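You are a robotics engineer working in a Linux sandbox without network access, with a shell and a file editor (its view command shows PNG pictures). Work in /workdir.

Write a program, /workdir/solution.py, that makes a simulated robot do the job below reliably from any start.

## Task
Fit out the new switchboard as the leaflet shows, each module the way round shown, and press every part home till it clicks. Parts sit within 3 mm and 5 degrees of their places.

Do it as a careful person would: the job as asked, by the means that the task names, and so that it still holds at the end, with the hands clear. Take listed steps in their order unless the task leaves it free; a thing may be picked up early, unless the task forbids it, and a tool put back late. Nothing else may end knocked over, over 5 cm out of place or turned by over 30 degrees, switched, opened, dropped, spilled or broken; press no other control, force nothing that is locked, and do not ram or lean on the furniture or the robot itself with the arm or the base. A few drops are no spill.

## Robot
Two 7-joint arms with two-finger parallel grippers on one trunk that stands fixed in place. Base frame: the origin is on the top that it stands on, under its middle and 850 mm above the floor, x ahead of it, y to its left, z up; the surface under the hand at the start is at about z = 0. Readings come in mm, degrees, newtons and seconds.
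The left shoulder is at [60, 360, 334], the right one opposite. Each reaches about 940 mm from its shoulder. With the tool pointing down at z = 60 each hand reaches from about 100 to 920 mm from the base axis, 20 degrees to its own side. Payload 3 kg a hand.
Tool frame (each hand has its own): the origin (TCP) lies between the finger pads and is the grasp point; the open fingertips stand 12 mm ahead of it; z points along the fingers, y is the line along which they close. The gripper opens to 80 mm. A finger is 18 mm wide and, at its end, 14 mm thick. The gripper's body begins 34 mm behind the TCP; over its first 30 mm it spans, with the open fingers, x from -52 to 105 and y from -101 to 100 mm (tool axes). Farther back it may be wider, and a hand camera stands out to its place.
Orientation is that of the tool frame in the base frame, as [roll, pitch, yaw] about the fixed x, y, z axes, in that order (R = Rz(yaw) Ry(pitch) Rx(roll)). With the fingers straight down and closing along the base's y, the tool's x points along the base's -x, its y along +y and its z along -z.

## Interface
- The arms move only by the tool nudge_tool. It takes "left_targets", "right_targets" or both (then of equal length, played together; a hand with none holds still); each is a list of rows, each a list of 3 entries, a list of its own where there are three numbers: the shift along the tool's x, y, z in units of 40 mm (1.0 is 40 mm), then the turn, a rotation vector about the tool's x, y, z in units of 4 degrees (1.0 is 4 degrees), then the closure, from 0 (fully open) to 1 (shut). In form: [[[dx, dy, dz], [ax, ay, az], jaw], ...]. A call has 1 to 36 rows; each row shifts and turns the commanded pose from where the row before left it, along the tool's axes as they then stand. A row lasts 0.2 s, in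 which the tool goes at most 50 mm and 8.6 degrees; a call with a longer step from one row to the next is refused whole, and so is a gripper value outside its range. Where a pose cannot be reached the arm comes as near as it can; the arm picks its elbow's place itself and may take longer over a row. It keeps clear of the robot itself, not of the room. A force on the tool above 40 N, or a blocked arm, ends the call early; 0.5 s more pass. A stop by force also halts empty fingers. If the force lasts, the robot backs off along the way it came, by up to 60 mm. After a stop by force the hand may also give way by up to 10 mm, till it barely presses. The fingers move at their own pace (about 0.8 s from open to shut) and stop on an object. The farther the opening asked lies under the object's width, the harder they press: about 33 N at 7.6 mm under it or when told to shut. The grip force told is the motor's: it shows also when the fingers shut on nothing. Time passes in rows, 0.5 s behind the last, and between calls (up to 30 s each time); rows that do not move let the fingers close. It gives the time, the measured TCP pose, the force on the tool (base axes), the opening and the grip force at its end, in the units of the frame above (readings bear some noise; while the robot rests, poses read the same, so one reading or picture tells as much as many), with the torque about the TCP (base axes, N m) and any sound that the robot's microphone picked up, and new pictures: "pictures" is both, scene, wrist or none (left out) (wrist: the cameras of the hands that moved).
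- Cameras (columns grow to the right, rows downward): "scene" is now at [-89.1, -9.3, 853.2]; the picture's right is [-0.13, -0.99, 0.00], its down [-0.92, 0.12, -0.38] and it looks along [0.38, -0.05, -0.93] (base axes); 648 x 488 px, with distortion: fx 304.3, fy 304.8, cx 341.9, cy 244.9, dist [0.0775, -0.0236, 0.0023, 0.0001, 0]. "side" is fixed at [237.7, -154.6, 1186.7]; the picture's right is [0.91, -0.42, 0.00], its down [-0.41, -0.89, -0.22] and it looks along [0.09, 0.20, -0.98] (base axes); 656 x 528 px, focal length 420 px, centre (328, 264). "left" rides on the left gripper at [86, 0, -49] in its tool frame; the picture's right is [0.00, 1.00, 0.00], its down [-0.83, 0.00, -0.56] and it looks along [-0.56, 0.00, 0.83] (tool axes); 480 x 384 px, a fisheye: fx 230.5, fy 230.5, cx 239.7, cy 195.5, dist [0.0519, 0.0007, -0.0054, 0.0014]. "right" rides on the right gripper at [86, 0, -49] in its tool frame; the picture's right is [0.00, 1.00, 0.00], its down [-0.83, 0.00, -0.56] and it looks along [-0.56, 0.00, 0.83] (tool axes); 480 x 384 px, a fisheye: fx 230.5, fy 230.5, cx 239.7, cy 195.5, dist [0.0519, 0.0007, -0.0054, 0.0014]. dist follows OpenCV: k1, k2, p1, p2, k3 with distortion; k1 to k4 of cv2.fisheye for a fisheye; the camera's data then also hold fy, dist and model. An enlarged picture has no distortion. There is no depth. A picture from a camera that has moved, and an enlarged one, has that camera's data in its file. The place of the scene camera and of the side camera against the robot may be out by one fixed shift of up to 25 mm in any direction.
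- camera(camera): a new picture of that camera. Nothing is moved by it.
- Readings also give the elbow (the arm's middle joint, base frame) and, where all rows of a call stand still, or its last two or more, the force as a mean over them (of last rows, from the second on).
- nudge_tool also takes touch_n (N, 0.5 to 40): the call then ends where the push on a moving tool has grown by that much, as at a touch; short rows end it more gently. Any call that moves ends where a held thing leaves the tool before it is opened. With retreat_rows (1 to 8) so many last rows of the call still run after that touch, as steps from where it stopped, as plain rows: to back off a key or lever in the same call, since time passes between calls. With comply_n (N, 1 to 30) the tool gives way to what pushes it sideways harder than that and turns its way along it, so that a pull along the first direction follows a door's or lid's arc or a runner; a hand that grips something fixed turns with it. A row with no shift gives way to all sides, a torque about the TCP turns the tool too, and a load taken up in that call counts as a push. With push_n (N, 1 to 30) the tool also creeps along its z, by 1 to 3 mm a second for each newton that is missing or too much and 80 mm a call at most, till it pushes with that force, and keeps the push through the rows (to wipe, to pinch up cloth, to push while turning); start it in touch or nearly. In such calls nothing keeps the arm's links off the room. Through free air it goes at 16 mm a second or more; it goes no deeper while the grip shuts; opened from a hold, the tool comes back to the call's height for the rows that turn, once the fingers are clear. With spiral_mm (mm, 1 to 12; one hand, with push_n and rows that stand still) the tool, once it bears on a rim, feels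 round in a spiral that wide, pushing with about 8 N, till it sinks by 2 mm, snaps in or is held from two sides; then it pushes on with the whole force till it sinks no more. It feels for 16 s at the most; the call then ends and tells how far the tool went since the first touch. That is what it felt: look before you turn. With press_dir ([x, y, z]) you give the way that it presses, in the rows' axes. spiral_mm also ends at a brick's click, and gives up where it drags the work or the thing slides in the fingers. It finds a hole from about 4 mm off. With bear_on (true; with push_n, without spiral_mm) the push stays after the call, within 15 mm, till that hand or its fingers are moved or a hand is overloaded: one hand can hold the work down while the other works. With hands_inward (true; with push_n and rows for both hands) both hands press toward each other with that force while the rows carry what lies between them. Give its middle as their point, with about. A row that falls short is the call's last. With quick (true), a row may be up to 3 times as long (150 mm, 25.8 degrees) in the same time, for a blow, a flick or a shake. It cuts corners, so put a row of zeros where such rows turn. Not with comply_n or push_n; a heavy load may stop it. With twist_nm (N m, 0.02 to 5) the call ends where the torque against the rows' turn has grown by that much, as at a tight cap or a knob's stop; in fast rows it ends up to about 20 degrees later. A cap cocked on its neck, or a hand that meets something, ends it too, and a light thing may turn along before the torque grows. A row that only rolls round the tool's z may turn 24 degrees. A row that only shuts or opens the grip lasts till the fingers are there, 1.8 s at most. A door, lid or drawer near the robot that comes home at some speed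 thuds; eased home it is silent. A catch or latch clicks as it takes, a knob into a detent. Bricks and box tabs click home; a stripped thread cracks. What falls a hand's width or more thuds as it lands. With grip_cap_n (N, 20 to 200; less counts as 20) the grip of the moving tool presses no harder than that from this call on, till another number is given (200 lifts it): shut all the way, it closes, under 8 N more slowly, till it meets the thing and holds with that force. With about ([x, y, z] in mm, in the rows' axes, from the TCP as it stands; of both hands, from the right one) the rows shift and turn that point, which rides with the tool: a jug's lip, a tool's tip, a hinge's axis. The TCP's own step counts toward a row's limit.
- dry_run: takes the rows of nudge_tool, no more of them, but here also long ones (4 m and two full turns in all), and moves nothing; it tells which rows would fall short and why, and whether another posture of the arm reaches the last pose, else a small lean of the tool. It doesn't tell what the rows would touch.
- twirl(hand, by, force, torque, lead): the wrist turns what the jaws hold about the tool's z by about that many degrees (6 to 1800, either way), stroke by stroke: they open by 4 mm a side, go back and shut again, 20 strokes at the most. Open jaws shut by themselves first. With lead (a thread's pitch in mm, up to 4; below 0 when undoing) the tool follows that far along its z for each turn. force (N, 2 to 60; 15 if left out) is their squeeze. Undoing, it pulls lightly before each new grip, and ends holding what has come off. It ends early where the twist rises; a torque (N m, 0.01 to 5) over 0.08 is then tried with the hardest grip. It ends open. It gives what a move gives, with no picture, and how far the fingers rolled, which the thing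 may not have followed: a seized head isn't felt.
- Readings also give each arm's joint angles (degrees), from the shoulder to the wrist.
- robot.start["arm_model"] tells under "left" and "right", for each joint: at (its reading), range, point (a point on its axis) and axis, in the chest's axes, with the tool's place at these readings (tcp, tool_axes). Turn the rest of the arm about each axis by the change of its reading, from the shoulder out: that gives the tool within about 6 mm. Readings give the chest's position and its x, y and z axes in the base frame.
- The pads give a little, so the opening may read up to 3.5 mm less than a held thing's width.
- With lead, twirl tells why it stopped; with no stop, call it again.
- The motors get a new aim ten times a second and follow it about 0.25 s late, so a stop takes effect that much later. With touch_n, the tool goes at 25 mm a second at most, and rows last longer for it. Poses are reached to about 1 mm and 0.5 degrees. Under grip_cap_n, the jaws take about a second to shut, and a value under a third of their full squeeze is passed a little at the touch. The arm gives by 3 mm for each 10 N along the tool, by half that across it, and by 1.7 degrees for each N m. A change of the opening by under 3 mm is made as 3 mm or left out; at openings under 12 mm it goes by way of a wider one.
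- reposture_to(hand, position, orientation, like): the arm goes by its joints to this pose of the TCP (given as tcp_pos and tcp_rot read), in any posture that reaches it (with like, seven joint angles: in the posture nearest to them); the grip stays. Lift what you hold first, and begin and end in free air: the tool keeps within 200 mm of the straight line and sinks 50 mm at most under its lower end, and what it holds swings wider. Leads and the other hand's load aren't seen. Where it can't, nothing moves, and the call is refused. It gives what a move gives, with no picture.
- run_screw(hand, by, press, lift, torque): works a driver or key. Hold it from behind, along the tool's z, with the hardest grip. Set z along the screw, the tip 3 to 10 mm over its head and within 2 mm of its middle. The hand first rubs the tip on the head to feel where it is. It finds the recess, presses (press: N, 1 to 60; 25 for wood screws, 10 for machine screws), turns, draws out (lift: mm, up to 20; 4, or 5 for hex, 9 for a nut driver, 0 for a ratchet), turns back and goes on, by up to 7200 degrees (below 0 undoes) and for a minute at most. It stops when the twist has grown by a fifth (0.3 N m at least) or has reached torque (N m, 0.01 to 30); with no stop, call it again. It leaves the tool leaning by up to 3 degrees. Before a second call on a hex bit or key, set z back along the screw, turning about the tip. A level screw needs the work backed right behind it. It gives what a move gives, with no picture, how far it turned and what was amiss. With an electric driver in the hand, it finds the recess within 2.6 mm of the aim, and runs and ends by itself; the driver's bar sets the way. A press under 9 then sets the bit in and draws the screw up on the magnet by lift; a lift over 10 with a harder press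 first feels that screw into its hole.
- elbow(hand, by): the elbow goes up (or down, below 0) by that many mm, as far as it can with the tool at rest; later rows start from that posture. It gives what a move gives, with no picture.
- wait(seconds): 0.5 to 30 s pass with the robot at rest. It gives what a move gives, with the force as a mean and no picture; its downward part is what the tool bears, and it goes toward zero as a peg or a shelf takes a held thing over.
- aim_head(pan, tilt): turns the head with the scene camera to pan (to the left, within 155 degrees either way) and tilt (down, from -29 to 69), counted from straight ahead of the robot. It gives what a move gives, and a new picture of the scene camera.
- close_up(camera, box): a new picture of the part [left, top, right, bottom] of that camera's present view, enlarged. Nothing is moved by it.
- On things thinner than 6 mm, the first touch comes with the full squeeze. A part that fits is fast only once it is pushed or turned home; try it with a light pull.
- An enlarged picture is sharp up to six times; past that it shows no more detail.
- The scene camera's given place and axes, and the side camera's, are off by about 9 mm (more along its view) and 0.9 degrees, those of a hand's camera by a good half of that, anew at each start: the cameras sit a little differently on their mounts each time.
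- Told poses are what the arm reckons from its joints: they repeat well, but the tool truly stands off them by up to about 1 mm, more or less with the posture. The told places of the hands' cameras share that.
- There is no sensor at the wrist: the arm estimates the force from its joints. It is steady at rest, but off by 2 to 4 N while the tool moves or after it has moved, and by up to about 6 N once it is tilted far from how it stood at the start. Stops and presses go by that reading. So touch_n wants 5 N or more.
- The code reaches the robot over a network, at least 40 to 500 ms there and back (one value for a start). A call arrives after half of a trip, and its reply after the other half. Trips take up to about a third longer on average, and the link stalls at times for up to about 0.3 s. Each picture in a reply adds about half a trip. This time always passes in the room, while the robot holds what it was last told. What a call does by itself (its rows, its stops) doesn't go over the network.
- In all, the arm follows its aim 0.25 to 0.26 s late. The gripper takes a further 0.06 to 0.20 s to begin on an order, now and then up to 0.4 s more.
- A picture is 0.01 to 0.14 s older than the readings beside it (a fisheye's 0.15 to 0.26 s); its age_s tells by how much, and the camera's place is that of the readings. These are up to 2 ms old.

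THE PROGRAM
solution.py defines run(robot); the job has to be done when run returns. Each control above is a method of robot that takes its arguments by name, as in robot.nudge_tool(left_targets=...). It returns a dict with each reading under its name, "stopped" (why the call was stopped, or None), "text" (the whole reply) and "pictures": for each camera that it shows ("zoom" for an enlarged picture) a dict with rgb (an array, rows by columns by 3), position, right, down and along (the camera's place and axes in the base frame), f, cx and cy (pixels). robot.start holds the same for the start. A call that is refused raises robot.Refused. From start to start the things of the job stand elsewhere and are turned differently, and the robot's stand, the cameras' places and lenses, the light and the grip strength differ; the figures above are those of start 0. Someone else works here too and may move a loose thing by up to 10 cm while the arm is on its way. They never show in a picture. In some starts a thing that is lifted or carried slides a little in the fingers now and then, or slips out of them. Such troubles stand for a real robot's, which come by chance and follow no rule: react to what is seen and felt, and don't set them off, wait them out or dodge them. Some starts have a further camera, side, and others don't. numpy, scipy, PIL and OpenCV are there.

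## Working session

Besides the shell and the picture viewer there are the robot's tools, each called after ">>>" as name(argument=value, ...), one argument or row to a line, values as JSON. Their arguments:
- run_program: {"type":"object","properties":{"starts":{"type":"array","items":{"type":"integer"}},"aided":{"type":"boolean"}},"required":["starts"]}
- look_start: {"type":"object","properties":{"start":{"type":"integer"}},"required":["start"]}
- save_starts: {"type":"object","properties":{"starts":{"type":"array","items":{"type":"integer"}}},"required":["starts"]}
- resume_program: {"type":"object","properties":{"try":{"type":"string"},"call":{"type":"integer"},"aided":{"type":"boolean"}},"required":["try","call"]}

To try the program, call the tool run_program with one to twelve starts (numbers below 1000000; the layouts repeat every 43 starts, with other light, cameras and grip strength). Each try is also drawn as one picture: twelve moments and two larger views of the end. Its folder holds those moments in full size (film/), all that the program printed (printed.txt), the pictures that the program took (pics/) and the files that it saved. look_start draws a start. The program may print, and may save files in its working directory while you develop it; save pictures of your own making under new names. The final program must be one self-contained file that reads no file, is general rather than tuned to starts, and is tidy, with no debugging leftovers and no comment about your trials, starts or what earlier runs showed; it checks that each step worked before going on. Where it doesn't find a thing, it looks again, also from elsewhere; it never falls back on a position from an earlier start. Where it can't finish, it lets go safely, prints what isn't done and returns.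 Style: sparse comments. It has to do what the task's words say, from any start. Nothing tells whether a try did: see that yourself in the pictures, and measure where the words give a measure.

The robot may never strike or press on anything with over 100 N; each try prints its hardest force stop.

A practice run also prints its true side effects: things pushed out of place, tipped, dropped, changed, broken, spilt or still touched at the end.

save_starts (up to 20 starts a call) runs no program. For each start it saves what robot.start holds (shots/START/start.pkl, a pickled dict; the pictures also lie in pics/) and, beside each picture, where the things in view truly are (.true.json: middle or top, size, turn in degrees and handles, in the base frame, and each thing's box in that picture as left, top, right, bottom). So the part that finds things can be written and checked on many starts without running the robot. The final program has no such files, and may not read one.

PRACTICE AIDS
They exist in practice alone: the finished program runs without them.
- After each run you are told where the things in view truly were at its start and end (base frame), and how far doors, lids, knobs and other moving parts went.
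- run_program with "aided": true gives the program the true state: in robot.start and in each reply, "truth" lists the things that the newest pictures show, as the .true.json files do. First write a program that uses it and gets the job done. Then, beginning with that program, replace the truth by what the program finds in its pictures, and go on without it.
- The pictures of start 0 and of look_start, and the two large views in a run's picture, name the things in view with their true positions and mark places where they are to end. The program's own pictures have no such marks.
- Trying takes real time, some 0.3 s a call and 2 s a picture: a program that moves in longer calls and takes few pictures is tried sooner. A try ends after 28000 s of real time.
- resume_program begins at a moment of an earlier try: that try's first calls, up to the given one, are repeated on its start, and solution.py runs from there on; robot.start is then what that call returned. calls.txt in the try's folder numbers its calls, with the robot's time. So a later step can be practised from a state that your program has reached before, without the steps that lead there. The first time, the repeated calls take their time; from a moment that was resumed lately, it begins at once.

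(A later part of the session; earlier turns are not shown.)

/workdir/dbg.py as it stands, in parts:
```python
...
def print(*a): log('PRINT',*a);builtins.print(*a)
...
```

>>> run_program(
  starts=[120,121,122,123,124,125,129,130,131,132,133,134],
)

```text
start 120: the program ran to its end; ended at 1115 s after 706 calls; force stops 0; side effects: none; picture: runs/056_start120/film.png
truly, at the start (base frame, mm): switchboard case middle [247.0, -75.0, 18.0], turned -153.0 degrees; black rocker middle [233.0, 339.0, 23.0], turned -88.0 degrees; black rocker middle [230.0, 419.0, 23.0], turned -88.0 degrees; blue bell push middle [238.0, 219.0, 23.0], turned -88.0 degrees; blank module middle [235.0, 299.0, 21.0], turned -88.0 degrees; fan regulator middle [293.0, 312.0, 25.0], turned 7.0 degrees; white outlet module middle [311.0, 242.0, 21.0], turned -88.0 degrees; black rocker middle [236.0, 259.0, 23.0], turned -88.0 degrees; red lamp rocker middle [232.0, 379.0, 23.0], turned -88.0 degrees; grey outlet module middle [302.0, 383.0, 21.0], turned 140.0 degrees; black fan knob middle [374.0, 324.0, 12.0], turned -88.0 degrees; green safety cap middle [371.0, 404.0, 17.0], turned -88.0 degrees; cover plate middle [306.0, -361.0, 20.0], turned -97.0 degrees; orange safety cap middle [377.0, 244.0, 17.0], turned -88.0 degrees; sink light switch middle [638.0, 350.0, 268.0], turned to -7.0 degrees (shut -7.0, open 7.0); right socket switch middle [638.0, 294.0, 211.0], turned to -7.0 degrees (shut -7.0, open 7.0)
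truly, at the end (base frame, mm): switchboard case middle [250.0, -82.0, 18.0], turned -153.0 degrees; black rocker middle [246.0, -49.0, 31.0], turned -153.0 degrees; black rocker middle [315.0, -86.0, 31.0], turned -153.0 degrees; blue bell push middle [275.0, -106.0, 32.0], turned -153.0 degrees; blank module middle [255.0, -116.0, 29.0], turned -153.0 degrees; fan regulator middle [225.0, -131.0, 33.0], turned -153.0 degrees; white outlet module middle [276.0, -33.0, 29.0], turned -153.0 degrees; black rocker middle [295.0, -96.0, 31.0], turned -153.0 degrees; red lamp rocker middle [226.0, -59.0, 31.0], turned -153.0 degrees; grey outlet module middle [196.0, -74.0, 29.0], turned -153.0 degrees; black fan knob middle [225.0, -131.0, 53.0], turned -152.0 degrees; green safety cap middle [276.0, -33.0, 50.0], turned -153.0 degrees; cover plate middle [250.0, -82.0, 40.0], turned -153.0 degrees; orange safety cap middle [196.0, -74.0, 50.0], turned -153.0 degrees; ceiling light switch middle [638.0, 374.0, 265.0], turned to 7.0 degrees (shut -7.0, open 7.0); kettle lid middle [409.0, -801.0, 185.0], turned to -0.0 degrees (shut 0.0, open 80.0)
truly, parts that move: sink light switch turns from -7 (shut) to 7 (open) degrees: -7 at the start, -7 to -7 on the way, -7 at the end; right socket switch turns from -7 (shut) to 7 (open) degrees: -7 at the start, -7 to -7 on the way, -7 at the end; kettle lid turns from 0 (shut) to 80 (open) degrees: -0 at the start, -0 to -0 on the way, -0 at the end; ceiling light switch turns from -7 (shut) to 7 (open) degrees: 7 at the start, 7 to 7 on the way, 7 at the end
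install: the case is not where it was
install: the case is not where it was
Every part has clicked home.

start 121: the program ran to its end; ended at 1128 s after 674 calls; force stops 1, the hardest at 45 N; side effects: none; picture: runs/056_start121/film.png
truly, at the start (base frame, mm): switchboard case middle [232.0, -94.0, 18.0], turned 98.0 degrees; black rocker middle [239.0, 327.0, 23.0], turned -90.0 degrees; black rocker middle [238.0, 407.0, 23.0], turned -90.0 degrees; blue bell push middle [239.0, 207.0, 23.0], turned -90.0 degrees; blank module middle [239.0, 287.0, 21.0], turned -90.0 degrees; fan regulator middle [320.0, 320.0, 25.0], turned 163.0 degrees; white outlet module middle [313.0, 227.0, 21.0], turned -90.0 degrees; black rocker middle [239.0, 247.0, 23.0], turned -90.0 degrees; red lamp rocker middle [238.0, 367.0, 23.0], turned -90.0 degrees; grey outlet module middle [312.0, 387.0, 21.0], turned -90.0 degrees; black fan knob middle [379.0, 308.0, 12.0], turned -90.0 degrees; green safety cap middle [378.0, 388.0, 17.0], turned -90.0 degrees; cover plate middle [283.0, -402.0, 20.0], turned -90.0 degrees; orange safety cap middle [379.0, 228.0, 17.0], turned -90.0 degrees; right socket switch middle [638.0, 294.0, 211.0], turned to -7.0 degrees (shut -7.0, open 7.0); switchboard leaflet middle [546.0, -81.0, 133.0], turned -91.0 degrees
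truly, at the end (base frame, mm): switchboard case middle [232.0, -96.0, 18.0], turned 98.0 degrees; black rocker middle [266.0, -102.0, 31.0], turned 98.0 degrees; black rocker middle [205.0, -134.0, 31.0], turned 98.0 degrees; blue bell push middle [201.0, -112.0, 31.0], turned 98.0 degrees; blank module middle [198.0, -89.0, 29.0], turned 98.0 degrees; fan regulator middle [194.0, -56.0, 33.0], turned 98.0 degrees; white outlet module middle [270.0, -136.0, 29.0], turned 98.0 degrees; black rocker middle [208.0, -156.0, 31.0], turned 98.0 degrees; red lamp rocker middle [262.0, -80.0, 31.0], turned 98.0 degrees; grey outlet module middle [257.0, -47.0, 29.0], turned 98.0 degrees; black fan knob middle [194.0, -56.0, 53.0], turned 99.0 degrees; green safety cap middle [270.0, -136.0, 50.0], turned 98.0 degrees; cover plate middle [232.0, -96.0, 40.0], turned 98.0 degrees; orange safety cap middle [257.0, -47.0, 50.0], turned 98.0 degrees; kettle lid middle [440.0, -734.0, 185.0], turned to -0.0 degrees (shut 0.0, open 80.0); ceiling light switch middle [638.0, 374.0, 265.0], turned to 7.0 degrees (shut -7.0, open 7.0)
truly, parts that move: right socket switch turns from -7 (shut) to 7 (open) degrees: -7 at the start, -7 to -7 on the way, -7 at the end; sink light switch turns from -7 (shut) to 7 (open) degrees: -7 at the start, -7 to -7 on the way, -7 at the end; left socket switch turns from -7 (shut) to 7 (open) degrees: -7 at the start, -7 to -7 on the way, -7 at the end; kettle lid turns from 0 (shut) to 80 (open) degrees: -0 at the start, -0 to -0 on the way, -0 at the end; ceiling light switch turns from -7 (shut) to 7 (open) degrees: 7 at the start, 7 to 7 on the way, 7 at the end
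Every part has clicked home.

start 122: the program ran to its end; ended at 2079 s after 581 calls; force stops 0; side effects: none; picture: runs/056_start122/film.png
truly, at the start (base frame, mm): switchboard case middle [248.0, -120.0, 18.0], turned -172.0 degrees; black rocker middle [239.0, 235.0, 23.0], turned -90.0 degrees; black rocker middle [239.0, 315.0, 23.0], turned -90.0 degrees; blue bell push middle [239.0, 115.0, 23.0], turned -90.0 degrees; blank module middle [239.0, 195.0, 21.0], turned -90.0 degrees; fan regulator middle [313.0, 215.0, 25.0], turned -90.0 degrees; white outlet module middle [313.0, 135.0, 21.0], turned -90.0 degrees; black rocker middle [239.0, 155.0, 23.0], turned -90.0 degrees; red lamp rocker middle [239.0, 275.0, 23.0], turned -90.0 degrees; grey outlet module middle [313.0, 295.0, 21.0], turned -90.0 degrees; black fan knob middle [379.0, 215.0, 12.0], turned -90.0 degrees; green safety cap middle [379.0, 295.0, 17.0], turned -90.0 degrees; cover plate middle [300.0, -435.0, 20.0], turned -99.0 degrees; orange safety cap middle [379.0, 135.0, 17.0], turned -90.0 degrees; sink light switch middle [638.0, 250.0, 268.0], turned to -7.0 degrees (shut -7.0, open 7.0); ceiling light switch middle [638.0, 274.0, 265.0], turned to 7.0 degrees (shut -7.0, open 7.0)
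truly, at the end (base frame, mm): switchboard case middle [250.0, -124.0, 18.0], turned -172.0 degrees; black rocker middle [288.0, -152.0, 31.0], turned -172.0 degrees; black rocker middle [239.0, 315.0, 23.0], turned -90.0 degrees; blue bell push middle [266.0, -155.0, 31.0], turned -172.0 degrees; blank module middle [244.0, -158.0, 29.0], turned -172.0 degrees; fan regulator middle [210.0, -162.0, 33.0], turned -173.0 degrees; white outlet module middle [253.0, 152.0, 21.0], turned -90.0 degrees; black rocker middle [310.0, -149.0, 31.0], turned -172.0 degrees; red lamp rocker middle [239.0, 275.0, 23.0], turned -90.0 degrees; grey outlet module middle [313.0, 295.0, 21.0], turned -90.0 degrees; black fan knob middle [379.0, 215.0, 12.0], turned -90.0 degrees; green safety cap middle [379.0, 295.0, 17.0], turned -90.0 degrees; cover plate middle [300.0, -435.0, 20.0], turned -99.0 degrees; orange safety cap middle [379.0, 135.0, 17.0], turned -90.0 degrees; ceiling light switch middle [638.0, 274.0, 265.0], turned to 7.0 degrees (shut -7.0, open 7.0); sink light switch middle [638.0, 250.0, 268.0], turned to -7.0 degrees (shut -7.0, open 7.0)
truly, parts that move: sink light switch turns from -7 (shut) to 7 (open) degrees: -7 at the start, -7 to -7 on the way, -7 at the end; ceiling light switch turns from -7 (shut) to 7 (open) degrees: 7 at the start, 7 to 7 on the way, 7 at the end; right socket switch turns from -7 (shut) to 7 (open) degrees: -7 at the start, -7 to -7 on the way, -7 at the end; left socket switch turns from -7 (shut) to 7 (open) degrees: -7 at the start, -7 to -7 on the way, -7 at the end; kettle lid turns from 0 (shut) to 80 (open) degrees: -0 at the start, -0 to -0 on the way, -0 at the end
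install: the fingers met something beside the fallen white outlet (5)
install: the fingers met something beside the fallen white outlet (5)
install: no white outlet is to be seen within reach
install: no white outlet is to be seen within reach
install: no white outlet is to be seen within reach
install: no white outlet is to be seen within reach
install: no white outlet is to be seen within reach
install: no white outlet is to be seen within reach
install: no white outlet is to be seen within reach
Not fitted: white outlet, black rocker, red lamp rocker, grey outlet, cover plate, knob, green cap, orange cap

start 123: the program ran to its end; ended at 1116 s after 702 calls; force stops 0; side effects: none; picture: runs/056_start123/film.png
truly, at the start (base frame, mm): switchboard case middle [265.0, -22.0, 18.0], turned -130.0 degrees; black rocker middle [232.0, 326.0, 23.0], turned -87.0 degrees; black rocker middle [228.0, 405.0, 23.0], turned -87.0 degrees; blue bell push middle [237.0, 206.0, 23.0], turned -87.0 degrees; blank module middle [234.0, 286.0, 21.0], turned -87.0 degrees; fan regulator middle [307.0, 309.0, 25.0], turned -87.0 degrees; white outlet module middle [310.0, 229.0, 21.0], turned -87.0 degrees; black rocker middle [236.0, 246.0, 23.0], turned -87.0 degrees; red lamp rocker middle [230.0, 365.0, 23.0], turned -87.0 degrees; grey outlet module middle [303.0, 389.0, 21.0], turned -87.0 degrees; black fan knob middle [373.0, 312.0, 12.0], turned -87.0 degrees; green safety cap middle [369.0, 392.0, 17.0], turned -87.0 degrees; cover plate middle [269.0, -379.0, 20.0], turned -111.0 degrees; orange safety cap middle [376.0, 232.0, 17.0], turned -87.0 degrees; sink light switch middle [638.0, 350.0, 268.0], turned to -7.0 degrees (shut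 -7.0, open 7.0); ceiling light switch middle [638.0, 374.0, 265.0], turned to 7.0 degrees (shut -7.0, open 7.0)
truly, at the end (base frame, mm): switchboard case middle [267.0, -26.0, 18.0], turned -131.0 degrees; black rocker middle [251.0, 3.0, 31.0], turned -131.0 degrees; black rocker middle [314.0, -21.0, 31.0], turned -132.0 degrees; blue bell push middle [299.0, -39.0, 31.0], turned -131.0 degrees; blank module middle [284.0, -55.0, 29.0], turned -131.0 degrees; fan regulator middle [262.0, -81.0, 33.0], turned -131.0 degrees; white outlet module middle [272.0, 29.0, 29.0], turned -130.0 degrees; black rocker middle [329.0, -4.0, 31.0], turned -131.0 degrees; red lamp rocker middle [236.0, -14.0, 31.0], turned -131.0 degrees; grey outlet module middle [214.0, -39.0, 29.0], turned -130.0 degrees; black fan knob middle [262.0, -81.0, 53.0], turned -131.0 degrees; green safety cap middle [272.0, 29.0, 50.0], turned -131.0 degrees; cover plate middle [267.0, -26.0, 40.0], turned -131.0 degrees; orange safety cap middle [214.0, -39.0, 50.0], turned -131.0 degrees; kettle lid middle [434.0, -753.0, 185.0], turned to -0.0 degrees (shut 0.0, open 80.0); ceiling light switch middle [638.0, 374.0, 265.0], turned to 7.0 degrees (shut -7.0, open 7.0)
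truly, parts that move: sink light switch turns from -7 (shut) to 7 (open) degrees: -7 at the start, -7 to -7 on the way, -7 at the end; ceiling light switch turns from -7 (shut) to 7 (open) degrees: 7 at the start, 7 to 7 on the way, 7 at the end; right socket switch turns from -7 (shut) to 7 (open) degrees: -7 at the start, -7 to -7 on the way, -7 at the end; kettle lid turns from 0 (shut) to 80 (open) degrees: -0 at the start, -0 to -0 on the way, -0 at the end
Every part has clicked home.

start 124: the program ran to its end; ended at 974 s after 634 calls; force stops 1, the hardest at 44 N; side effects: none; picture: runs/056_start124/film.png
truly, at the start (base frame, mm): switchboard case middle [216.0, 56.0, 18.0], turned 3.0 degrees; black rocker middle [242.0, 340.0, 23.0], turned -94.0 degrees; black rocker middle [247.0, 420.0, 23.0], turned -94.0 degrees; blue bell push middle [233.0, 220.0, 23.0], turned -94.0 degrees; blank module middle [239.0, 300.0, 21.0], turned -94.0 degrees; fan regulator middle [314.0, 315.0, 25.0], turned -94.0 degrees; white outlet module middle [308.0, 235.0, 21.0], turned -94.0 degrees; black rocker middle [236.0, 260.0, 23.0], turned -94.0 degrees; red lamp rocker middle [244.0, 380.0, 23.0], turned -94.0 degrees; grey outlet module middle [320.0, 394.0, 21.0], turned -94.0 degrees; black fan knob middle [380.0, 310.0, 12.0], turned -94.0 degrees; green safety cap middle [385.0, 390.0, 17.0], turned -94.0 degrees; cover plate middle [281.0, -338.0, 20.0], turned -109.0 degrees; orange safety cap middle [374.0, 230.0, 17.0], turned -94.0 degrees; ceiling light switch middle [638.0, 374.0, 265.0], turned to 7.0 degrees (shut -7.0, open 7.0); sink light switch middle [638.0, 350.0, 268.0], turned to -7.0 degrees (shut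 -7.0, open 7.0)
truly, at the end (base frame, mm): switchboard case middle [218.0, 56.0, 18.0], turned 3.0 degrees; black rocker middle [208.0, 24.0, 31.0], turned 3.0 degrees; black rocker middle [160.0, 85.0, 31.0], turned 3.0 degrees; blue bell push middle [205.0, 87.0, 31.0], turned 3.0 degrees; blank module middle [227.0, 88.0, 29.0], turned 3.0 degrees; fan regulator middle [261.0, 90.0, 33.0], turned 3.0 degrees; white outlet module middle [174.0, 21.0, 29.0], turned 3.0 degrees; black rocker middle [182.0, 86.0, 31.0], turned 4.0 degrees; red lamp rocker middle [231.0, 25.0, 31.0], turned 3.0 degrees; grey outlet module middle [264.0, 26.0, 29.0], turned 3.0 degrees; black fan knob middle [261.0, 90.0, 53.0], turned 3.0 degrees; green safety cap middle [174.0, 21.0, 50.0], turned 4.0 degrees; cover plate middle [218.0, 56.0, 40.0], turned 3.0 degrees; orange safety cap middle [264.0, 26.0, 50.0], turned 3.0 degrees; ceiling light switch middle [638.0, 374.0, 265.0], turned to 7.0 degrees (shut -7.0, open 7.0); sink light switch middle [638.0, 350.0, 268.0], turned to -7.0 degrees (shut -7.0, open 7.0)
truly, parts that move: ceiling light switch turns from -7 (shut) to 7 (open) degrees: 7 at the start, 7 to 7 on the way, 7 at the end; sink light switch turns from -7 (shut) to 7 (open) degrees: -7 at the start, -7 to -7 on the way, -7 at the end; right socket switch turns from -7 (shut) to 7 (open) degrees: -7 at the start, -7 to -7 on the way, -7 at the end; kettle lid turns from 0 (shut) to 80 (open) degrees: -0 at the start, -0 to -0 on the way, -0 at the end
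Every part has clicked home.

start 125: the program ran to its end; ended at 1108 s after 714 calls; force stops 0; side effects: none; picture: runs/056_start125/film.png
truly, at the start (base frame, mm): switchboard case middle [239.0, -73.0, 18.0], turned -148.0 degrees; black rocker middle [239.0, 335.0, 23.0], turned -90.0 degrees; black rocker middle [239.0, 415.0, 23.0], turned -90.0 degrees; blue bell push middle [239.0, 215.0, 23.0], turned -90.0 degrees; blank module middle [239.0, 295.0, 21.0], turned -90.0 degrees; fan regulator middle [313.0, 315.0, 25.0], turned -90.0 degrees; white outlet module middle [313.0, 235.0, 21.0], turned -90.0 degrees; black rocker middle [239.0, 255.0, 23.0], turned -90.0 degrees; red lamp rocker middle [239.0, 375.0, 23.0], turned -90.0 degrees; grey outlet module middle [313.0, 395.0, 21.0], turned -90.0 degrees; black fan knob middle [379.0, 315.0, 12.0], turned -90.0 degrees; green safety cap middle [379.0, 395.0, 17.0], turned -90.0 degrees; cover plate middle [350.0, -383.0, 20.0], turned -92.0 degrees; orange safety cap middle [379.0, 235.0, 17.0], turned -90.0 degrees; sink light switch middle [638.0, 350.0, 268.0], turned to -7.0 degrees (shut -7.0, open 7.0); ceiling light switch middle [638.0, 374.0, 265.0], turned to 7.0 degrees (shut -7.0, open 7.0)
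truly, at the end (base frame, mm): switchboard case middle [241.0, -77.0, 18.0], turned -148.0 degrees; black rocker middle [234.0, -44.0, 31.0], turned -148.0 degrees; black rocker middle [286.0, -87.0, 31.0], turned -148.0 degrees; blue bell push middle [267.0, -99.0, 31.0], turned -148.0 degrees; blank module middle [248.0, -110.0, 29.0], turned -148.0 degrees; fan regulator middle [219.0, -128.0, 33.0], turned -148.0 degrees; white outlet module middle [262.0, -26.0, 29.0], turned -148.0 degrees; black rocker middle [306.0, -75.0, 31.0], turned -148.0 degrees; red lamp rocker middle [214.0, -56.0, 31.0], turned -148.0 degrees; grey outlet module middle [185.0, -73.0, 29.0], turned -148.0 degrees; black fan knob middle [219.0, -128.0, 53.0], turned -148.0 degrees; green safety cap middle [262.0, -26.0, 50.0], turned -148.0 degrees; cover plate middle [241.0, -77.0, 40.0], turned -148.0 degrees; orange safety cap middle [185.0, -73.0, 50.0], turned -149.0 degrees; kettle lid middle [421.0, -779.0, 185.0], turned to -0.0 degrees (shut 0.0, open 80.0); ceiling light switch middle [638.0, 374.0, 265.0], turned to 7.0 degrees (shut -7.0, open 7.0)
truly, parts that move: sink light switch turns from -7 (shut) to 7 (open) degrees: -7 at the start, -7 to -7 on the way, -7 at the end; ceiling light switch turns from -7 (shut) to 7 (open) degrees: 7 at the start, 7 to 7 on the way, 7 at the end; right socket switch turns from -7 (shut) to 7 (open) degrees: -7 at the start, -7 to -7 on the way, -7 at the end; left socket switch turns from -7 (shut) to 7 (open) degrees: -7 at the start, -7 to -7 on the way, -7 at the end; kettle lid turns from 0 (shut) to 80 (open) degrees: -0 at the start, -0 to -0 on the way, -0 at the end
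Every part has clicked home.

start 129: the program ran to its end; ended at 1413 s after 717 calls; force stops 1, the hardest at 40 N; side effects: none; picture: runs/056_start129/film.png
truly, at the start (base frame, mm): switchboard case middle [229.0, -115.0, 18.0], turned -139.0 degrees; black rocker middle [239.0, 285.0, 23.0], turned -90.0 degrees; black rocker middle [239.0, 365.0, 23.0], turned -90.0 degrees; blue bell push middle [239.0, 165.0, 23.0], turned -90.0 degrees; blank module middle [239.0, 245.0, 21.0], turned -90.0 degrees; fan regulator middle [313.0, 265.0, 25.0], turned -90.0 degrees; white outlet module middle [313.0, 185.0, 21.0], turned -90.0 degrees; black rocker middle [239.0, 205.0, 23.0], turned -90.0 degrees; red lamp rocker middle [239.0, 325.0, 23.0], turned -90.0 degrees; grey outlet module middle [313.0, 345.0, 21.0], turned -90.0 degrees; black fan knob middle [379.0, 265.0, 12.0], turned -90.0 degrees; green safety cap middle [379.0, 345.0, 17.0], turned -90.0 degrees; cover plate middle [298.0, -448.0, 20.0], turned -95.0 degrees; orange safety cap middle [379.0, 185.0, 17.0], turned -90.0 degrees; sink light switch middle [638.0, 300.0, 268.0], turned to -7.0 degrees (shut -7.0, open 7.0); ceiling light switch middle [638.0, 324.0, 265.0], turned to 7.0 degrees (shut -7.0, open 7.0)
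truly, at the end (base frame, mm): switchboard case middle [233.0, -123.0, 18.0], turned -139.0 degrees; black rocker middle [221.0, -92.0, 31.0], turned -139.0 degrees; black rocker middle [280.0, -126.0, 31.0], turned -139.0 degrees; blue bell push middle [262.0, -140.0, 31.0], turned -138.0 degrees; blank module middle [246.0, -155.0, 29.0], turned -139.0 degrees; fan regulator middle [220.0, -177.0, 33.0], turned -139.0 degrees; white outlet module middle [246.0, -69.0, 29.0], turned -139.0 degrees; black rocker middle [297.0, -111.0, 31.0], turned -139.0 degrees; red lamp rocker middle [204.0, -107.0, 31.0], turned -139.0 degrees; grey outlet module middle [178.0, -128.0, 29.0], turned -140.0 degrees; black fan knob middle [220.0, -177.0, 53.0], turned -139.0 degrees; green safety cap middle [246.0, -69.0, 50.0], turned -139.0 degrees; cover plate middle [233.0, -123.0, 40.0], turned -139.0 degrees; orange safety cap middle [178.0, -128.0, 50.0], turned -140.0 degrees; kettle lid middle [416.0, -766.0, 185.0], turned to -0.0 degrees (shut 0.0, open 80.0); ceiling light switch middle [638.0, 324.0, 265.0], turned to 7.0 degrees (shut -7.0, open 7.0)
truly, parts that move: sink light switch turns from -7 (shut) to 7 (open) degrees: -7 at the start, -7 to -7 on the way, -7 at the end; ceiling light switch turns from -7 (shut) to 7 (open) degrees: 7 at the start, 7 to 7 on the way, 7 at the end; right socket switch turns from -7 (shut) to 7 (open) degrees: -7 at the start, -7 to -7 on the way, -7 at the end; left socket switch turns from -7 (shut) to 7 (open) degrees: -7 at the start, -7 to -7 on the way, -7 at the end; kettle lid turns from 0 (shut) to 80 (open) degrees: -0 at the start, -0 to -0 on the way, -0 at the end
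install: the case is not where it was
Every part has clicked home.

start 130: the program ran to its end; ended at 1148 s after 679 calls; force stops 0; side effects: none; picture: runs/056_start130/film.png
truly, at the start (base frame, mm): switchboard case middle [271.0, 1.0, 18.0], turned -18.0 degrees; black rocker middle [233.0, 335.0, 23.0], turned -90.0 degrees; black rocker middle [233.0, 415.0, 23.0], turned -90.0 degrees; blue bell push middle [234.0, 215.0, 23.0], turned -90.0 degrees; blank module middle [234.0, 295.0, 21.0], turned -90.0 degrees; fan regulator middle [307.0, 315.0, 25.0], turned -90.0 degrees; white outlet module middle [308.0, 235.0, 21.0], turned -90.0 degrees; black rocker middle [234.0, 255.0, 23.0], turned -90.0 degrees; red lamp rocker middle [233.0, 375.0, 23.0], turned -90.0 degrees; grey outlet module middle [307.0, 395.0, 21.0], turned -90.0 degrees; black fan knob middle [373.0, 315.0, 12.0], turned -90.0 degrees; green safety cap middle [373.0, 395.0, 17.0], turned -90.0 degrees; cover plate middle [252.0, -345.0, 20.0], turned -82.0 degrees; orange safety cap middle [374.0, 235.0, 17.0], turned -90.0 degrees; ceiling light switch middle [638.0, 374.0, 265.0], turned to 7.0 degrees (shut -7.0, open 7.0); sink light switch middle [638.0, 350.0, 268.0], turned to -7.0 degrees (shut -7.0, open 7.0)
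truly, at the end (base frame, mm): switchboard case middle [272.0, 2.0, 18.0], turned -19.0 degrees; black rocker middle [252.0, -24.0, 31.0], turned -19.0 degrees; black rocker middle [229.0, 51.0, 31.0], turned -19.0 degrees; blue bell push middle [272.0, 36.0, 31.0], turned -19.0 degrees; blank module middle [293.0, 28.0, 29.0], turned -19.0 degrees; fan regulator middle [325.0, 18.0, 33.0], turned -18.0 degrees; white outlet module middle [219.0, -14.0, 29.0], turned -18.0 degrees; black rocker middle [251.0, 44.0, 31.0], turned -19.0 degrees; red lamp rocker middle [273.0, -32.0, 31.0], turned -19.0 degrees; grey outlet module middle [305.0, -43.0, 29.0], turned -19.0 degrees; black fan knob middle [325.0, 18.0, 53.0], turned -18.0 degrees; green safety cap middle [219.0, -14.0, 50.0], turned -19.0 degrees; cover plate middle [272.0, 2.0, 40.0], turned -19.0 degrees; orange safety cap middle [305.0, -43.0, 50.0], turned -19.0 degrees; ceiling light switch middle [638.0, 374.0, 265.0], turned to 7.0 degrees (shut -7.0, open 7.0); kettle lid middle [419.0, -796.0, 185.0], turned to -0.0 degrees (shut 0.0, open 80.0)
truly, parts that move: ceiling light switch turns from -7 (shut) to 7 (open) degrees: 7 at the start, 7 to 7 on the way, 7 at the end; sink light switch turns from -7 (shut) to 7 (open) degrees: -7 at the start, -7 to -7 on the way, -7 at the end; right socket switch turns from -7 (shut) to 7 (open) degrees: -7 at the start, -7 to -7 on the way, -7 at the end; kettle lid turns from 0 (shut) to 80 (open) degrees: -0 at the start, -0 to -0 on the way, -0 at the end
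install: the part slipped out of the fingers
Every part has clicked home.

start 131: the program ran to its end; ended at 1617 s after 736 calls; force stops 0; side effects: none; picture: runs/056_start131/film.png
truly, at the start (base frame, mm): switchboard case middle [219.0, 32.0, 18.0], turned -115.0 degrees; black rocker middle [239.0, 385.0, 23.0], turned -90.0 degrees; black rocker middle [239.0, 465.0, 23.0], turned -90.0 degrees; blue bell push middle [239.0, 265.0, 23.0], turned -90.0 degrees; blank module middle [239.0, 345.0, 21.0], turned -90.0 degrees; fan regulator middle [313.0, 365.0, 25.0], turned -90.0 degrees; white outlet module middle [313.0, 285.0, 21.0], turned -90.0 degrees; black rocker middle [239.0, 305.0, 23.0], turned -90.0 degrees; red lamp rocker middle [239.0, 425.0, 23.0], turned -90.0 degrees; grey outlet module middle [313.0, 445.0, 21.0], turned -90.0 degrees; black fan knob middle [379.0, 365.0, 12.0], turned -90.0 degrees; green safety cap middle [379.0, 445.0, 17.0], turned -90.0 degrees; cover plate middle [250.0, -337.0, 20.0], turned -96.0 degrees; orange safety cap middle [379.0, 285.0, 17.0], turned -90.0 degrees; ceiling light switch middle [638.0, 424.0, 265.0], turned to 7.0 degrees (shut -7.0, open 7.0); sink light switch middle [638.0, 400.0, 268.0], turned to -7.0 degrees (shut -7.0, open 7.0)
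truly, at the end (base frame, mm): switchboard case middle [222.0, 29.0, 18.0], turned -115.0 degrees; black rocker middle [199.0, 52.0, 31.0], turned -115.0 degrees; black rocker middle [276.0, 66.0, 31.0], turned -115.0 degrees; blue bell push middle [257.0, 25.0, 31.0], turned -115.0 degrees; blank module middle [247.0, 5.0, 29.0], turned -115.0 degrees; fan regulator middle [232.0, -25.0, 33.0], turned -115.0 degrees; white outlet module middle [212.0, 83.0, 29.0], turned -115.0 degrees; black rocker middle [266.0, 46.0, 31.0], turned -115.0 degrees; red lamp rocker middle [189.0, 32.0, 31.0], turned -115.0 degrees; grey outlet module middle [174.0, 2.0, 29.0], turned -116.0 degrees; black fan knob middle [232.0, -25.0, 53.0], turned -115.0 degrees; green safety cap middle [212.0, 83.0, 50.0], turned -116.0 degrees; cover plate middle [222.0, 29.0, 40.0], turned -115.0 degrees; orange safety cap middle [174.0, 2.0, 50.0], turned -116.0 degrees; ceiling light switch middle [638.0, 424.0, 265.0], turned to 7.0 degrees (shut -7.0, open 7.0); kettle lid middle [479.0, -668.0, 185.0], turned to -0.0 degrees (shut 0.0, open 80.0)
truly, parts that move: ceiling light switch turns from -7 (shut) to 7 (open) degrees: 7 at the start, 7 to 7 on the way, 7 at the end; sink light switch turns from -7 (shut) to 7 (open) degrees: -7 at the start, -7 to -7 on the way, -7 at the end; right socket switch turns from -7 (shut) to 7 (open) degrees: -7 at the start, -7 to -7 on the way, -7 at the end; kettle lid turns from 0 (shut) to 80 (open) degrees: -0 at the start, -0 to -0 on the way, -0 at the end
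Every part has clicked home.

start 132: the program ran to its end; ended at 1060 s after 619 calls; force stops 0; side effects: none; picture: runs/056_start132/film.png
truly, at the start (base frame, mm): switchboard case middle [260.0, 10.0, 18.0], turned 20.0 degrees; black rocker middle [239.0, 335.0, 23.0], turned -90.0 degrees; black rocker middle [239.0, 415.0, 23.0], turned -90.0 degrees; blue bell push middle [239.0, 215.0, 23.0], turned -90.0 degrees; blank module middle [239.0, 295.0, 21.0], turned -90.0 degrees; fan regulator middle [313.0, 315.0, 25.0], turned -90.0 degrees; white outlet module middle [313.0, 235.0, 21.0], turned -90.0 degrees; black rocker middle [239.0, 255.0, 23.0], turned -90.0 degrees; red lamp rocker middle [239.0, 375.0, 23.0], turned -90.0 degrees; grey outlet module middle [313.0, 395.0, 21.0], turned -90.0 degrees; black fan knob middle [379.0, 315.0, 12.0], turned -90.0 degrees; green safety cap middle [379.0, 395.0, 17.0], turned -90.0 degrees; cover plate middle [289.0, -334.0, 20.0], turned -80.0 degrees; orange safety cap middle [379.0, 235.0, 17.0], turned -90.0 degrees; ceiling light switch middle [638.0, 374.0, 265.0], turned to 7.0 degrees (shut -7.0, open 7.0); sink light switch middle [638.0, 350.0, 268.0], turned to -7.0 degrees (shut -7.0, open 7.0)
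truly, at the end (base frame, mm): switchboard case middle [259.0, 11.0, 18.0], turned 20.0 degrees; black rocker middle [260.0, -23.0, 31.0], turned 20.0 degrees; black rocker middle [216.0, 29.0, 31.0], turned 20.0 degrees; blue bell push middle [237.0, 37.0, 31.0], turned 20.0 degrees; blank module middle [258.0, 45.0, 29.0], turned 20.0 degrees; fan regulator middle [290.0, 57.0, 33.0], turned 20.0 degrees; white outlet module middle [228.0, -35.0, 29.0], turned 20.0 degrees; black rocker middle [195.0, 22.0, 31.0], turned 20.0 degrees; red lamp rocker middle [281.0, -15.0, 31.0], turned 20.0 degrees; grey outlet module middle [312.0, -3.0, 29.0], turned 20.0 degrees; black fan knob middle [290.0, 57.0, 53.0], turned 21.0 degrees; green safety cap middle [228.0, -35.0, 50.0], turned 20.0 degrees; cover plate middle [259.0, 11.0, 40.0], turned 21.0 degrees; orange safety cap middle [312.0, -3.0, 50.0], turned 20.0 degrees; kettle lid middle [465.0, -732.0, 185.0], turned to -0.0 degrees (shut 0.0, open 80.0); ceiling light switch middle [638.0, 374.0, 265.0], turned to 7.0 degrees (shut -7.0, open 7.0)
truly, parts that move: ceiling light switch turns from -7 (shut) to 7 (open) degrees: 7 at the start, 7 to 7 on the way, 7 at the end; sink light switch turns from -7 (shut) to 7 (open) degrees: -7 at the start, -7 to -7 on the way, -7 at the end; right socket switch turns from -7 (shut) to 7 (open) degrees: -7 at the start, -7 to -7 on the way, -7 at the end; left socket switch turns from -7 (shut) to 7 (open) degrees: -7 at the start, -7 to -7 on the way, -7 at the end; kettle lid turns from 0 (shut) to 80 (open) degrees: -0 at the start, -0 to -0 on the way, -0 at the end
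Every part has clicked home.

start 133: the program ran to its end; ended at 1460 s after 803 calls; force stops 1, the hardest at 55 N; side effects: none; picture: runs/056_start133/film.png
truly, at the start (base frame, mm): switchboard case middle [251.0, -4.0, 18.0], turned 33.0 degrees; black rocker middle [234.0, 343.0, 23.0], turned -88.0 degrees; black rocker middle [232.0, 423.0, 23.0], turned -88.0 degrees; blue bell push middle [238.0, 223.0, 23.0], turned -88.0 degrees; blank module middle [236.0, 303.0, 21.0], turned -88.0 degrees; fan regulator middle [297.0, 337.0, 25.0], turned -11.0 degrees; white outlet module middle [312.0, 246.0, 21.0], turned -88.0 degrees; black rocker middle [237.0, 263.0, 23.0], turned -88.0 degrees; red lamp rocker middle [233.0, 383.0, 23.0], turned -88.0 degrees; grey outlet module middle [306.0, 406.0, 21.0], turned -88.0 degrees; black fan knob middle [375.0, 328.0, 12.0], turned -88.0 degrees; green safety cap middle [372.0, 408.0, 17.0], turned -88.0 degrees; cover plate middle [272.0, -359.0, 20.0], turned -69.0 degrees; orange safety cap middle [378.0, 248.0, 17.0], turned -88.0 degrees; ceiling light switch middle [638.0, 374.0, 265.0], turned to 7.0 degrees (shut -7.0, open 7.0); sink light switch middle [638.0, 350.0, 268.0], turned to -7.0 degrees (shut -7.0, open 7.0)
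truly, at the end (base frame, mm): switchboard case middle [252.0, -4.0, 18.0], turned 33.0 degrees; black rocker middle [260.0, -37.0, 31.0], turned 33.0 degrees; black rocker middle [187.0, -8.0, 31.0], turned 33.0 degrees; blue bell push middle [225.0, 17.0, 31.0], turned 33.0 degrees; blank module middle [244.0, 28.0, 29.0], turned 33.0 degrees; fan regulator middle [272.0, 47.0, 33.0], turned 34.0 degrees; white outlet module middle [232.0, -56.0, 29.0], turned 33.0 degrees; black rocker middle [206.0, 4.0, 31.0], turned 33.0 degrees; red lamp rocker middle [279.0, -25.0, 31.0], turned 33.0 degrees; grey outlet module middle [307.0, -6.0, 29.0], turned 33.0 degrees; black fan knob middle [272.0, 47.0, 53.0], turned 34.0 degrees; green safety cap middle [232.0, -56.0, 50.0], turned 33.0 degrees; cover plate middle [252.0, -4.0, 40.0], turned 33.0 degrees; orange safety cap middle [307.0, -6.0, 50.0], turned 34.0 degrees; kettle lid middle [461.0, -745.0, 185.0], turned to -0.0 degrees (shut 0.0, open 80.0); ceiling light switch middle [638.0, 374.0, 265.0], turned to 7.0 degrees (shut -7.0, open 7.0)
truly, parts that move: ceiling light switch turns from -7 (shut) to 7 (open) degrees: 7 at the start, 7 to 7 on the way, 7 at the end; sink light switch turns from -7 (shut) to 7 (open) degrees: -7 at the start, -7 to -7 on the way, -7 at the end; right socket switch turns from -7 (shut) to 7 (open) degrees: -7 at the start, -7 to -7 on the way, -7 at the end; kettle lid turns from 0 (shut) to 80 (open) degrees: -0 at the start, -0 to -0 on the way, -0 at the end; left socket switch turns from -7 (shut) to 7 (open) degrees: -7 at the start, -7 to -7 on the way, -7 at the end
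travel: the part slipped out of the fingers
install: the white outlet has not come to its seat
travel: the part slipped out of the fingers
install: the red lamp rocker has not come to its seat
Every part has clicked home.

start 134: the program ran to its end; ended at 1710 s after 529 calls; force stops 0; side effects: none; picture: runs/056_start134/film.png
truly, at the start (base frame, mm): switchboard case middle [262.0, -23.0, 18.0], turned 77.0 degrees; black rocker middle [230.0, 328.0, 23.0], turned -91.0 degrees; black rocker middle [232.0, 408.0, 23.0], turned -91.0 degrees; blue bell push middle [228.0, 208.0, 23.0], turned -91.0 degrees; blank module middle [230.0, 288.0, 21.0], turned -91.0 degrees; fan regulator middle [304.0, 306.0, 25.0], turned -91.0 degrees; white outlet module middle [302.0, 226.0, 21.0], turned -91.0 degrees; black rocker middle [229.0, 248.0, 23.0], turned -91.0 degrees; red lamp rocker middle [231.0, 368.0, 23.0], turned -91.0 degrees; grey outlet module middle [294.0, 398.0, 21.0], turned -96.0 degrees; black fan knob middle [370.0, 305.0, 12.0], turned -91.0 degrees; green safety cap middle [372.0, 385.0, 17.0], turned -91.0 degrees; cover plate middle [347.0, -392.0, 20.0], turned -92.0 degrees; orange safety cap middle [368.0, 225.0, 17.0], turned -91.0 degrees; ceiling light switch middle [638.0, 374.0, 265.0], turned to 7.0 degrees (shut -7.0, open 7.0); sink light switch middle [638.0, 350.0, 268.0], turned to -7.0 degrees (shut -7.0, open 7.0)
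truly, at the end (base frame, mm): switchboard case middle [262.0, -24.0, 18.0], turned 77.0 degrees; black rocker middle [288.0, -42.0, 48.0], turned 77.0 degrees; black rocker middle [218.0, -71.0, 31.0], turned 78.0 degrees; blue bell push middle [229.0, -28.0, 31.0], turned 77.0 degrees; blank module middle [233.0, -5.0, 29.0], turned 77.0 degrees; fan regulator middle [241.0, 27.0, 33.0], turned 77.0 degrees; white outlet module middle [283.0, -75.0, 29.0], turned 77.0 degrees; black rocker middle [224.0, -49.0, 32.0], turned 78.0 degrees; red lamp rocker middle [231.0, 368.0, 23.0], turned -91.0 degrees; grey outlet module middle [294.0, 398.0, 21.0], turned -96.0 degrees; black fan knob middle [370.0, 305.0, 12.0], turned -91.0 degrees; green safety cap middle [372.0, 385.0, 17.0], turned -91.0 degrees; cover plate middle [347.0, -392.0, 20.0], turned -92.0 degrees; orange safety cap middle [368.0, 225.0, 17.0], turned -91.0 degrees; kettle lid middle [444.0, -716.0, 185.0], turned to -0.0 degrees (shut 0.0, open 80.0); ceiling light switch middle [638.0, 374.0, 265.0], turned to 7.0 degrees (shut -7.0, open 7.0)
truly, parts that move: ceiling light switch turns from -7 (shut) to 7 (open) degrees: 7 at the start, 7 to 7 on the way, 7 at the end; sink light switch turns from -7 (shut) to 7 (open) degrees: -7 at the start, -7 to -7 on the way, -7 at the end; right socket switch turns from -7 (shut) to 7 (open) degrees: -7 at the start, -7 to -7 on the way, -7 at the end; left socket switch turns from -7 (shut) to 7 (open) degrees: -7 at the start, -7 to -7 on the way, -7 at the end; kettle lid turns from 0 (shut) to 80 (open) degrees: -0 at the start, -0 to -0 on the way, -0 at the end
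install: the part slipped out of the fingers
install: no black rocker is to be seen within reach
install: no black rocker is to be seen within reach
install: no black rocker is to be seen within reach
install: no black rocker is to be seen within reach
install: no black rocker is to be seen within reach
install: no black rocker is to be seen within reach
install: no black rocker is to be seen within reach
install: no black rocker is to be seen within reach
Not fitted: black rocker, red lamp rocker, grey outlet, cover plate, knob, green cap, orange cap
```

```bash
cd /workdir && sed -n '/===== white outlet/,$p' runs/056_start122/log.txt | python3 -c "
import sys,re
for l in sys.stdin: print(re.sub(r'(\[v(\d+)\] )(\[v\d+\] )*(\[v(\d+)\] )',r'[v\2-\5] ',l.rstrip())[:190])" | head -50; grep -m1 -n "black rocker'" runs/056_start122/log.txt | cut -c1-900
```

```text
===== white outlet t 459.3 call 273
[v023-064] close fallen white outlet (5) [364.27 -69.85   2.02] -172.1 sup 0.56 ev 20 cost 2030 hold -90
[v065]   second look 0.46 16
[v066]   lower end [ 0.44 -0.21 14.62] [1.1 0.3 2.4] 49.0 eft hand): the force on the tool changed by as much as was asked; the
PRINT install: the fingers met something beside the fallen white outlet (5)
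[v067-068] close fallen white outlet (2) [ 370.73 -117.68    1.95] -172.0 sup 0.60 ev 20 cost 53 hold 0
[v069-070] close fallen white outlet (2) [ 471.69 -103.27    4.76] -7.1 sup 0.57 ev 16 cost inf hold 0
[v071-119] close fallen white outlet (5) [368.57 -95.25   5.95] -172.0 sup 0.63 ev 28 cost 53 hold 0
[v120]   second look 0.48 18
[v121]   lower end [0.41 0.12 7.28] [ 0.6 -1.5 -0.6] 56.0 eft hand): the force on the tool changed by as much as was asked; the
PRINT install: the fingers met something beside the fallen white outlet (5)
[v122] close fallen white outlet (2) [366.33 -84.83   2.24] -172.2 sup 0.60 ev 20 cost 1003 hold -180
[v123] close fallen white outlet (2) [364.9  -65.1    6.15] -172.0 sup 0.52 ev 17 cost 53 hold 0
[v124-174] close fallen white outlet (2) [ 471.64 -101.89    3.9 ] -6.8 sup 0.54 ev 12 cost inf hold 0
[v175-183] PRINT install: no white outlet is to be seen within reach
PRINT install: no white outlet is to be seen within reach
PRINT install: no white outlet is to be seen within reach
PRINT install: no white outlet is to be seen within reach
PRINT install: no white outlet is to be seen within reach
PRINT install: no white outlet is to be seen within reach
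PRINT install: no white outlet is to be seen within reach
PRINT Not fitted: white outlet, black rocker, red lamp rocker, grey outlet, cover plate, knob, green cap, orange cap
END calls 581
4:[v005] [v006] [v007] [('black rocker', [239.0, 315.0], -90, 0.86), ('red lamp rocker', [240.0, 275.0], -90, 0.78), ('fan regulator', [313.0, 215.0], -90, 0.67), ('grey outlet', [313.0, 295.0], -90, 0.71), ('black rocker', [240.0, 235.0], -90, 0.57), ('green cap', [379.0, 295.0], -87, 0.56), ('knob', [379.0, 215.0], 22, 0.69), ('black rocker', [239.0, 154.0], -90, 0.81), ('white outlet', [313.0, 134.0], -90, 0.74), ('blue bell push', [239.0, 114.0], -90, 0.72), ('orange cap', [379.0, 135.0], 94, 0.58), ('blank module', [239.0, 194.0], 90, 0.67)]
```

```bash
cd /workdir && sed -n '/===== white outlet/,$p' runs/056_start134/log.txt | python3 -c "
import sys,re
for l in sys.stdin: print(re.sub(r'(\[v(\d+)\] )(\[v\d+\] )*(\[v(\d+)\] )',r'[v\2-\5] ',l.rstrip())[:190])" | sed -n '14,50p'
```

```text
   ! 303 [283. -74.  57.] w 13.7 ['heard: snap'] None
  press 0.7/3 0.6/7 0.6/10 0.6/12 0.5/17 0.5/19 -0.6/23 CLICK
===== black rocker t 452.9 call 305
[v027] close black rocker [229.3  327.18   4.  ] -90.4 sup 0.82 ev 42 cost 195 hold 90
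  lower end [ 0.2  -0.38  0.1 ] [-0.4  1.3  1.5] 26.1
  gripped 21.1 31.5
  -- over t 492.8 call 331
[v028] held [ 1.16  0.22  6.58 -0.01  5.18 -0.51] 0.75 0.75
case [ 0.13 -1.08 -0.05] 0.69
PRINT install: the part slipped out of the fingers
[v029-039] close fallen black rocker (9) [293.68 -41.85  37.45] -11.6 sup 0.53 ev 14 cost 3 hold 0
[v040] close black rocker [286.88 -42.06  36.  ] 76.2 sup 0.51 ev 13 cost 7 hold -90
[v041-080] close black rocker [461.79  64.27   4.  ] -4.5 sup 0.34 ev -2 cost 147131 hold 180
[v081] close fallen black rocker (2) [478.34 -97.63  -0.23] 1.6 sup 0.64 ev 22 cost inf hold 0
[v082-120] PRINT install: no black rocker is to be seen within reach
[v121-122] close fallen black rocker (0) [ 474.65 -110.44    4.6 ] -178.4 sup 0.60 ev 13 cost 156862 hold 0
[v123] close fallen black rocker (3) [ 461.67 -108.53    6.4 ] 1.6 sup 0.56 ev 17 cost inf hold 1
[v124-151] PRINT install: no black rocker is to be seen within reach
PRINT install: no black rocker is to be seen within reach
PRINT install: no black rocker is to be seen within reach
PRINT install: no black rocker is to be seen within reach
PRINT install: no black rocker is to be seen within reach
PRINT install: no black rocker is to be seen within reach
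PRINT install: no black rocker is to be seen within reach
PRINT Not fitted: black rocker, red lamp rocker, grey outlet, cover plate, knob, green cap, orange cap
END calls 529
```

```bash
cd /workdir && cat m2.py | head -20; python3 m2.py 3 500 ann 056_start122:23,24,64 056_start134:28,39,40
```

```text
import sys,pickle,cv2,numpy as np
# m2.py cols size raw|ann run:n run:n ...
cols,size,mode=int(sys.argv[1]),int(sys.argv[2]),sys.argv[3];ims=[]
for a in sys.argv[4:]:
    r,ns=a.split(':')
    for n in ns.split(','):
        f='/workdir/runs/%s/v%03d'%(r,int(n))
        im=cv2.imread(f+'.jpg') if mode=='ann' else np.asarray(pickle.load(open(f+'.pkl','rb'))['rgb'])[:,:,::-1]
        im=cv2.resize(im,(size,size),interpolation=cv2.INTER_AREA if size<im.shape[0] else cv2.INTER_CUBIC);cv2.putText(im,r[4:]+':'+n,(3,14),0,.45,(0,255,255),1);ims.append(im)
while len(ims)%cols: ims.append(ims[0]*0)
cv2.imwrite('/workdir/v/a.png',np.vstack([np.hstack(ims[i:i+cols]) for i in range(0,len(ims),cols)]))
```

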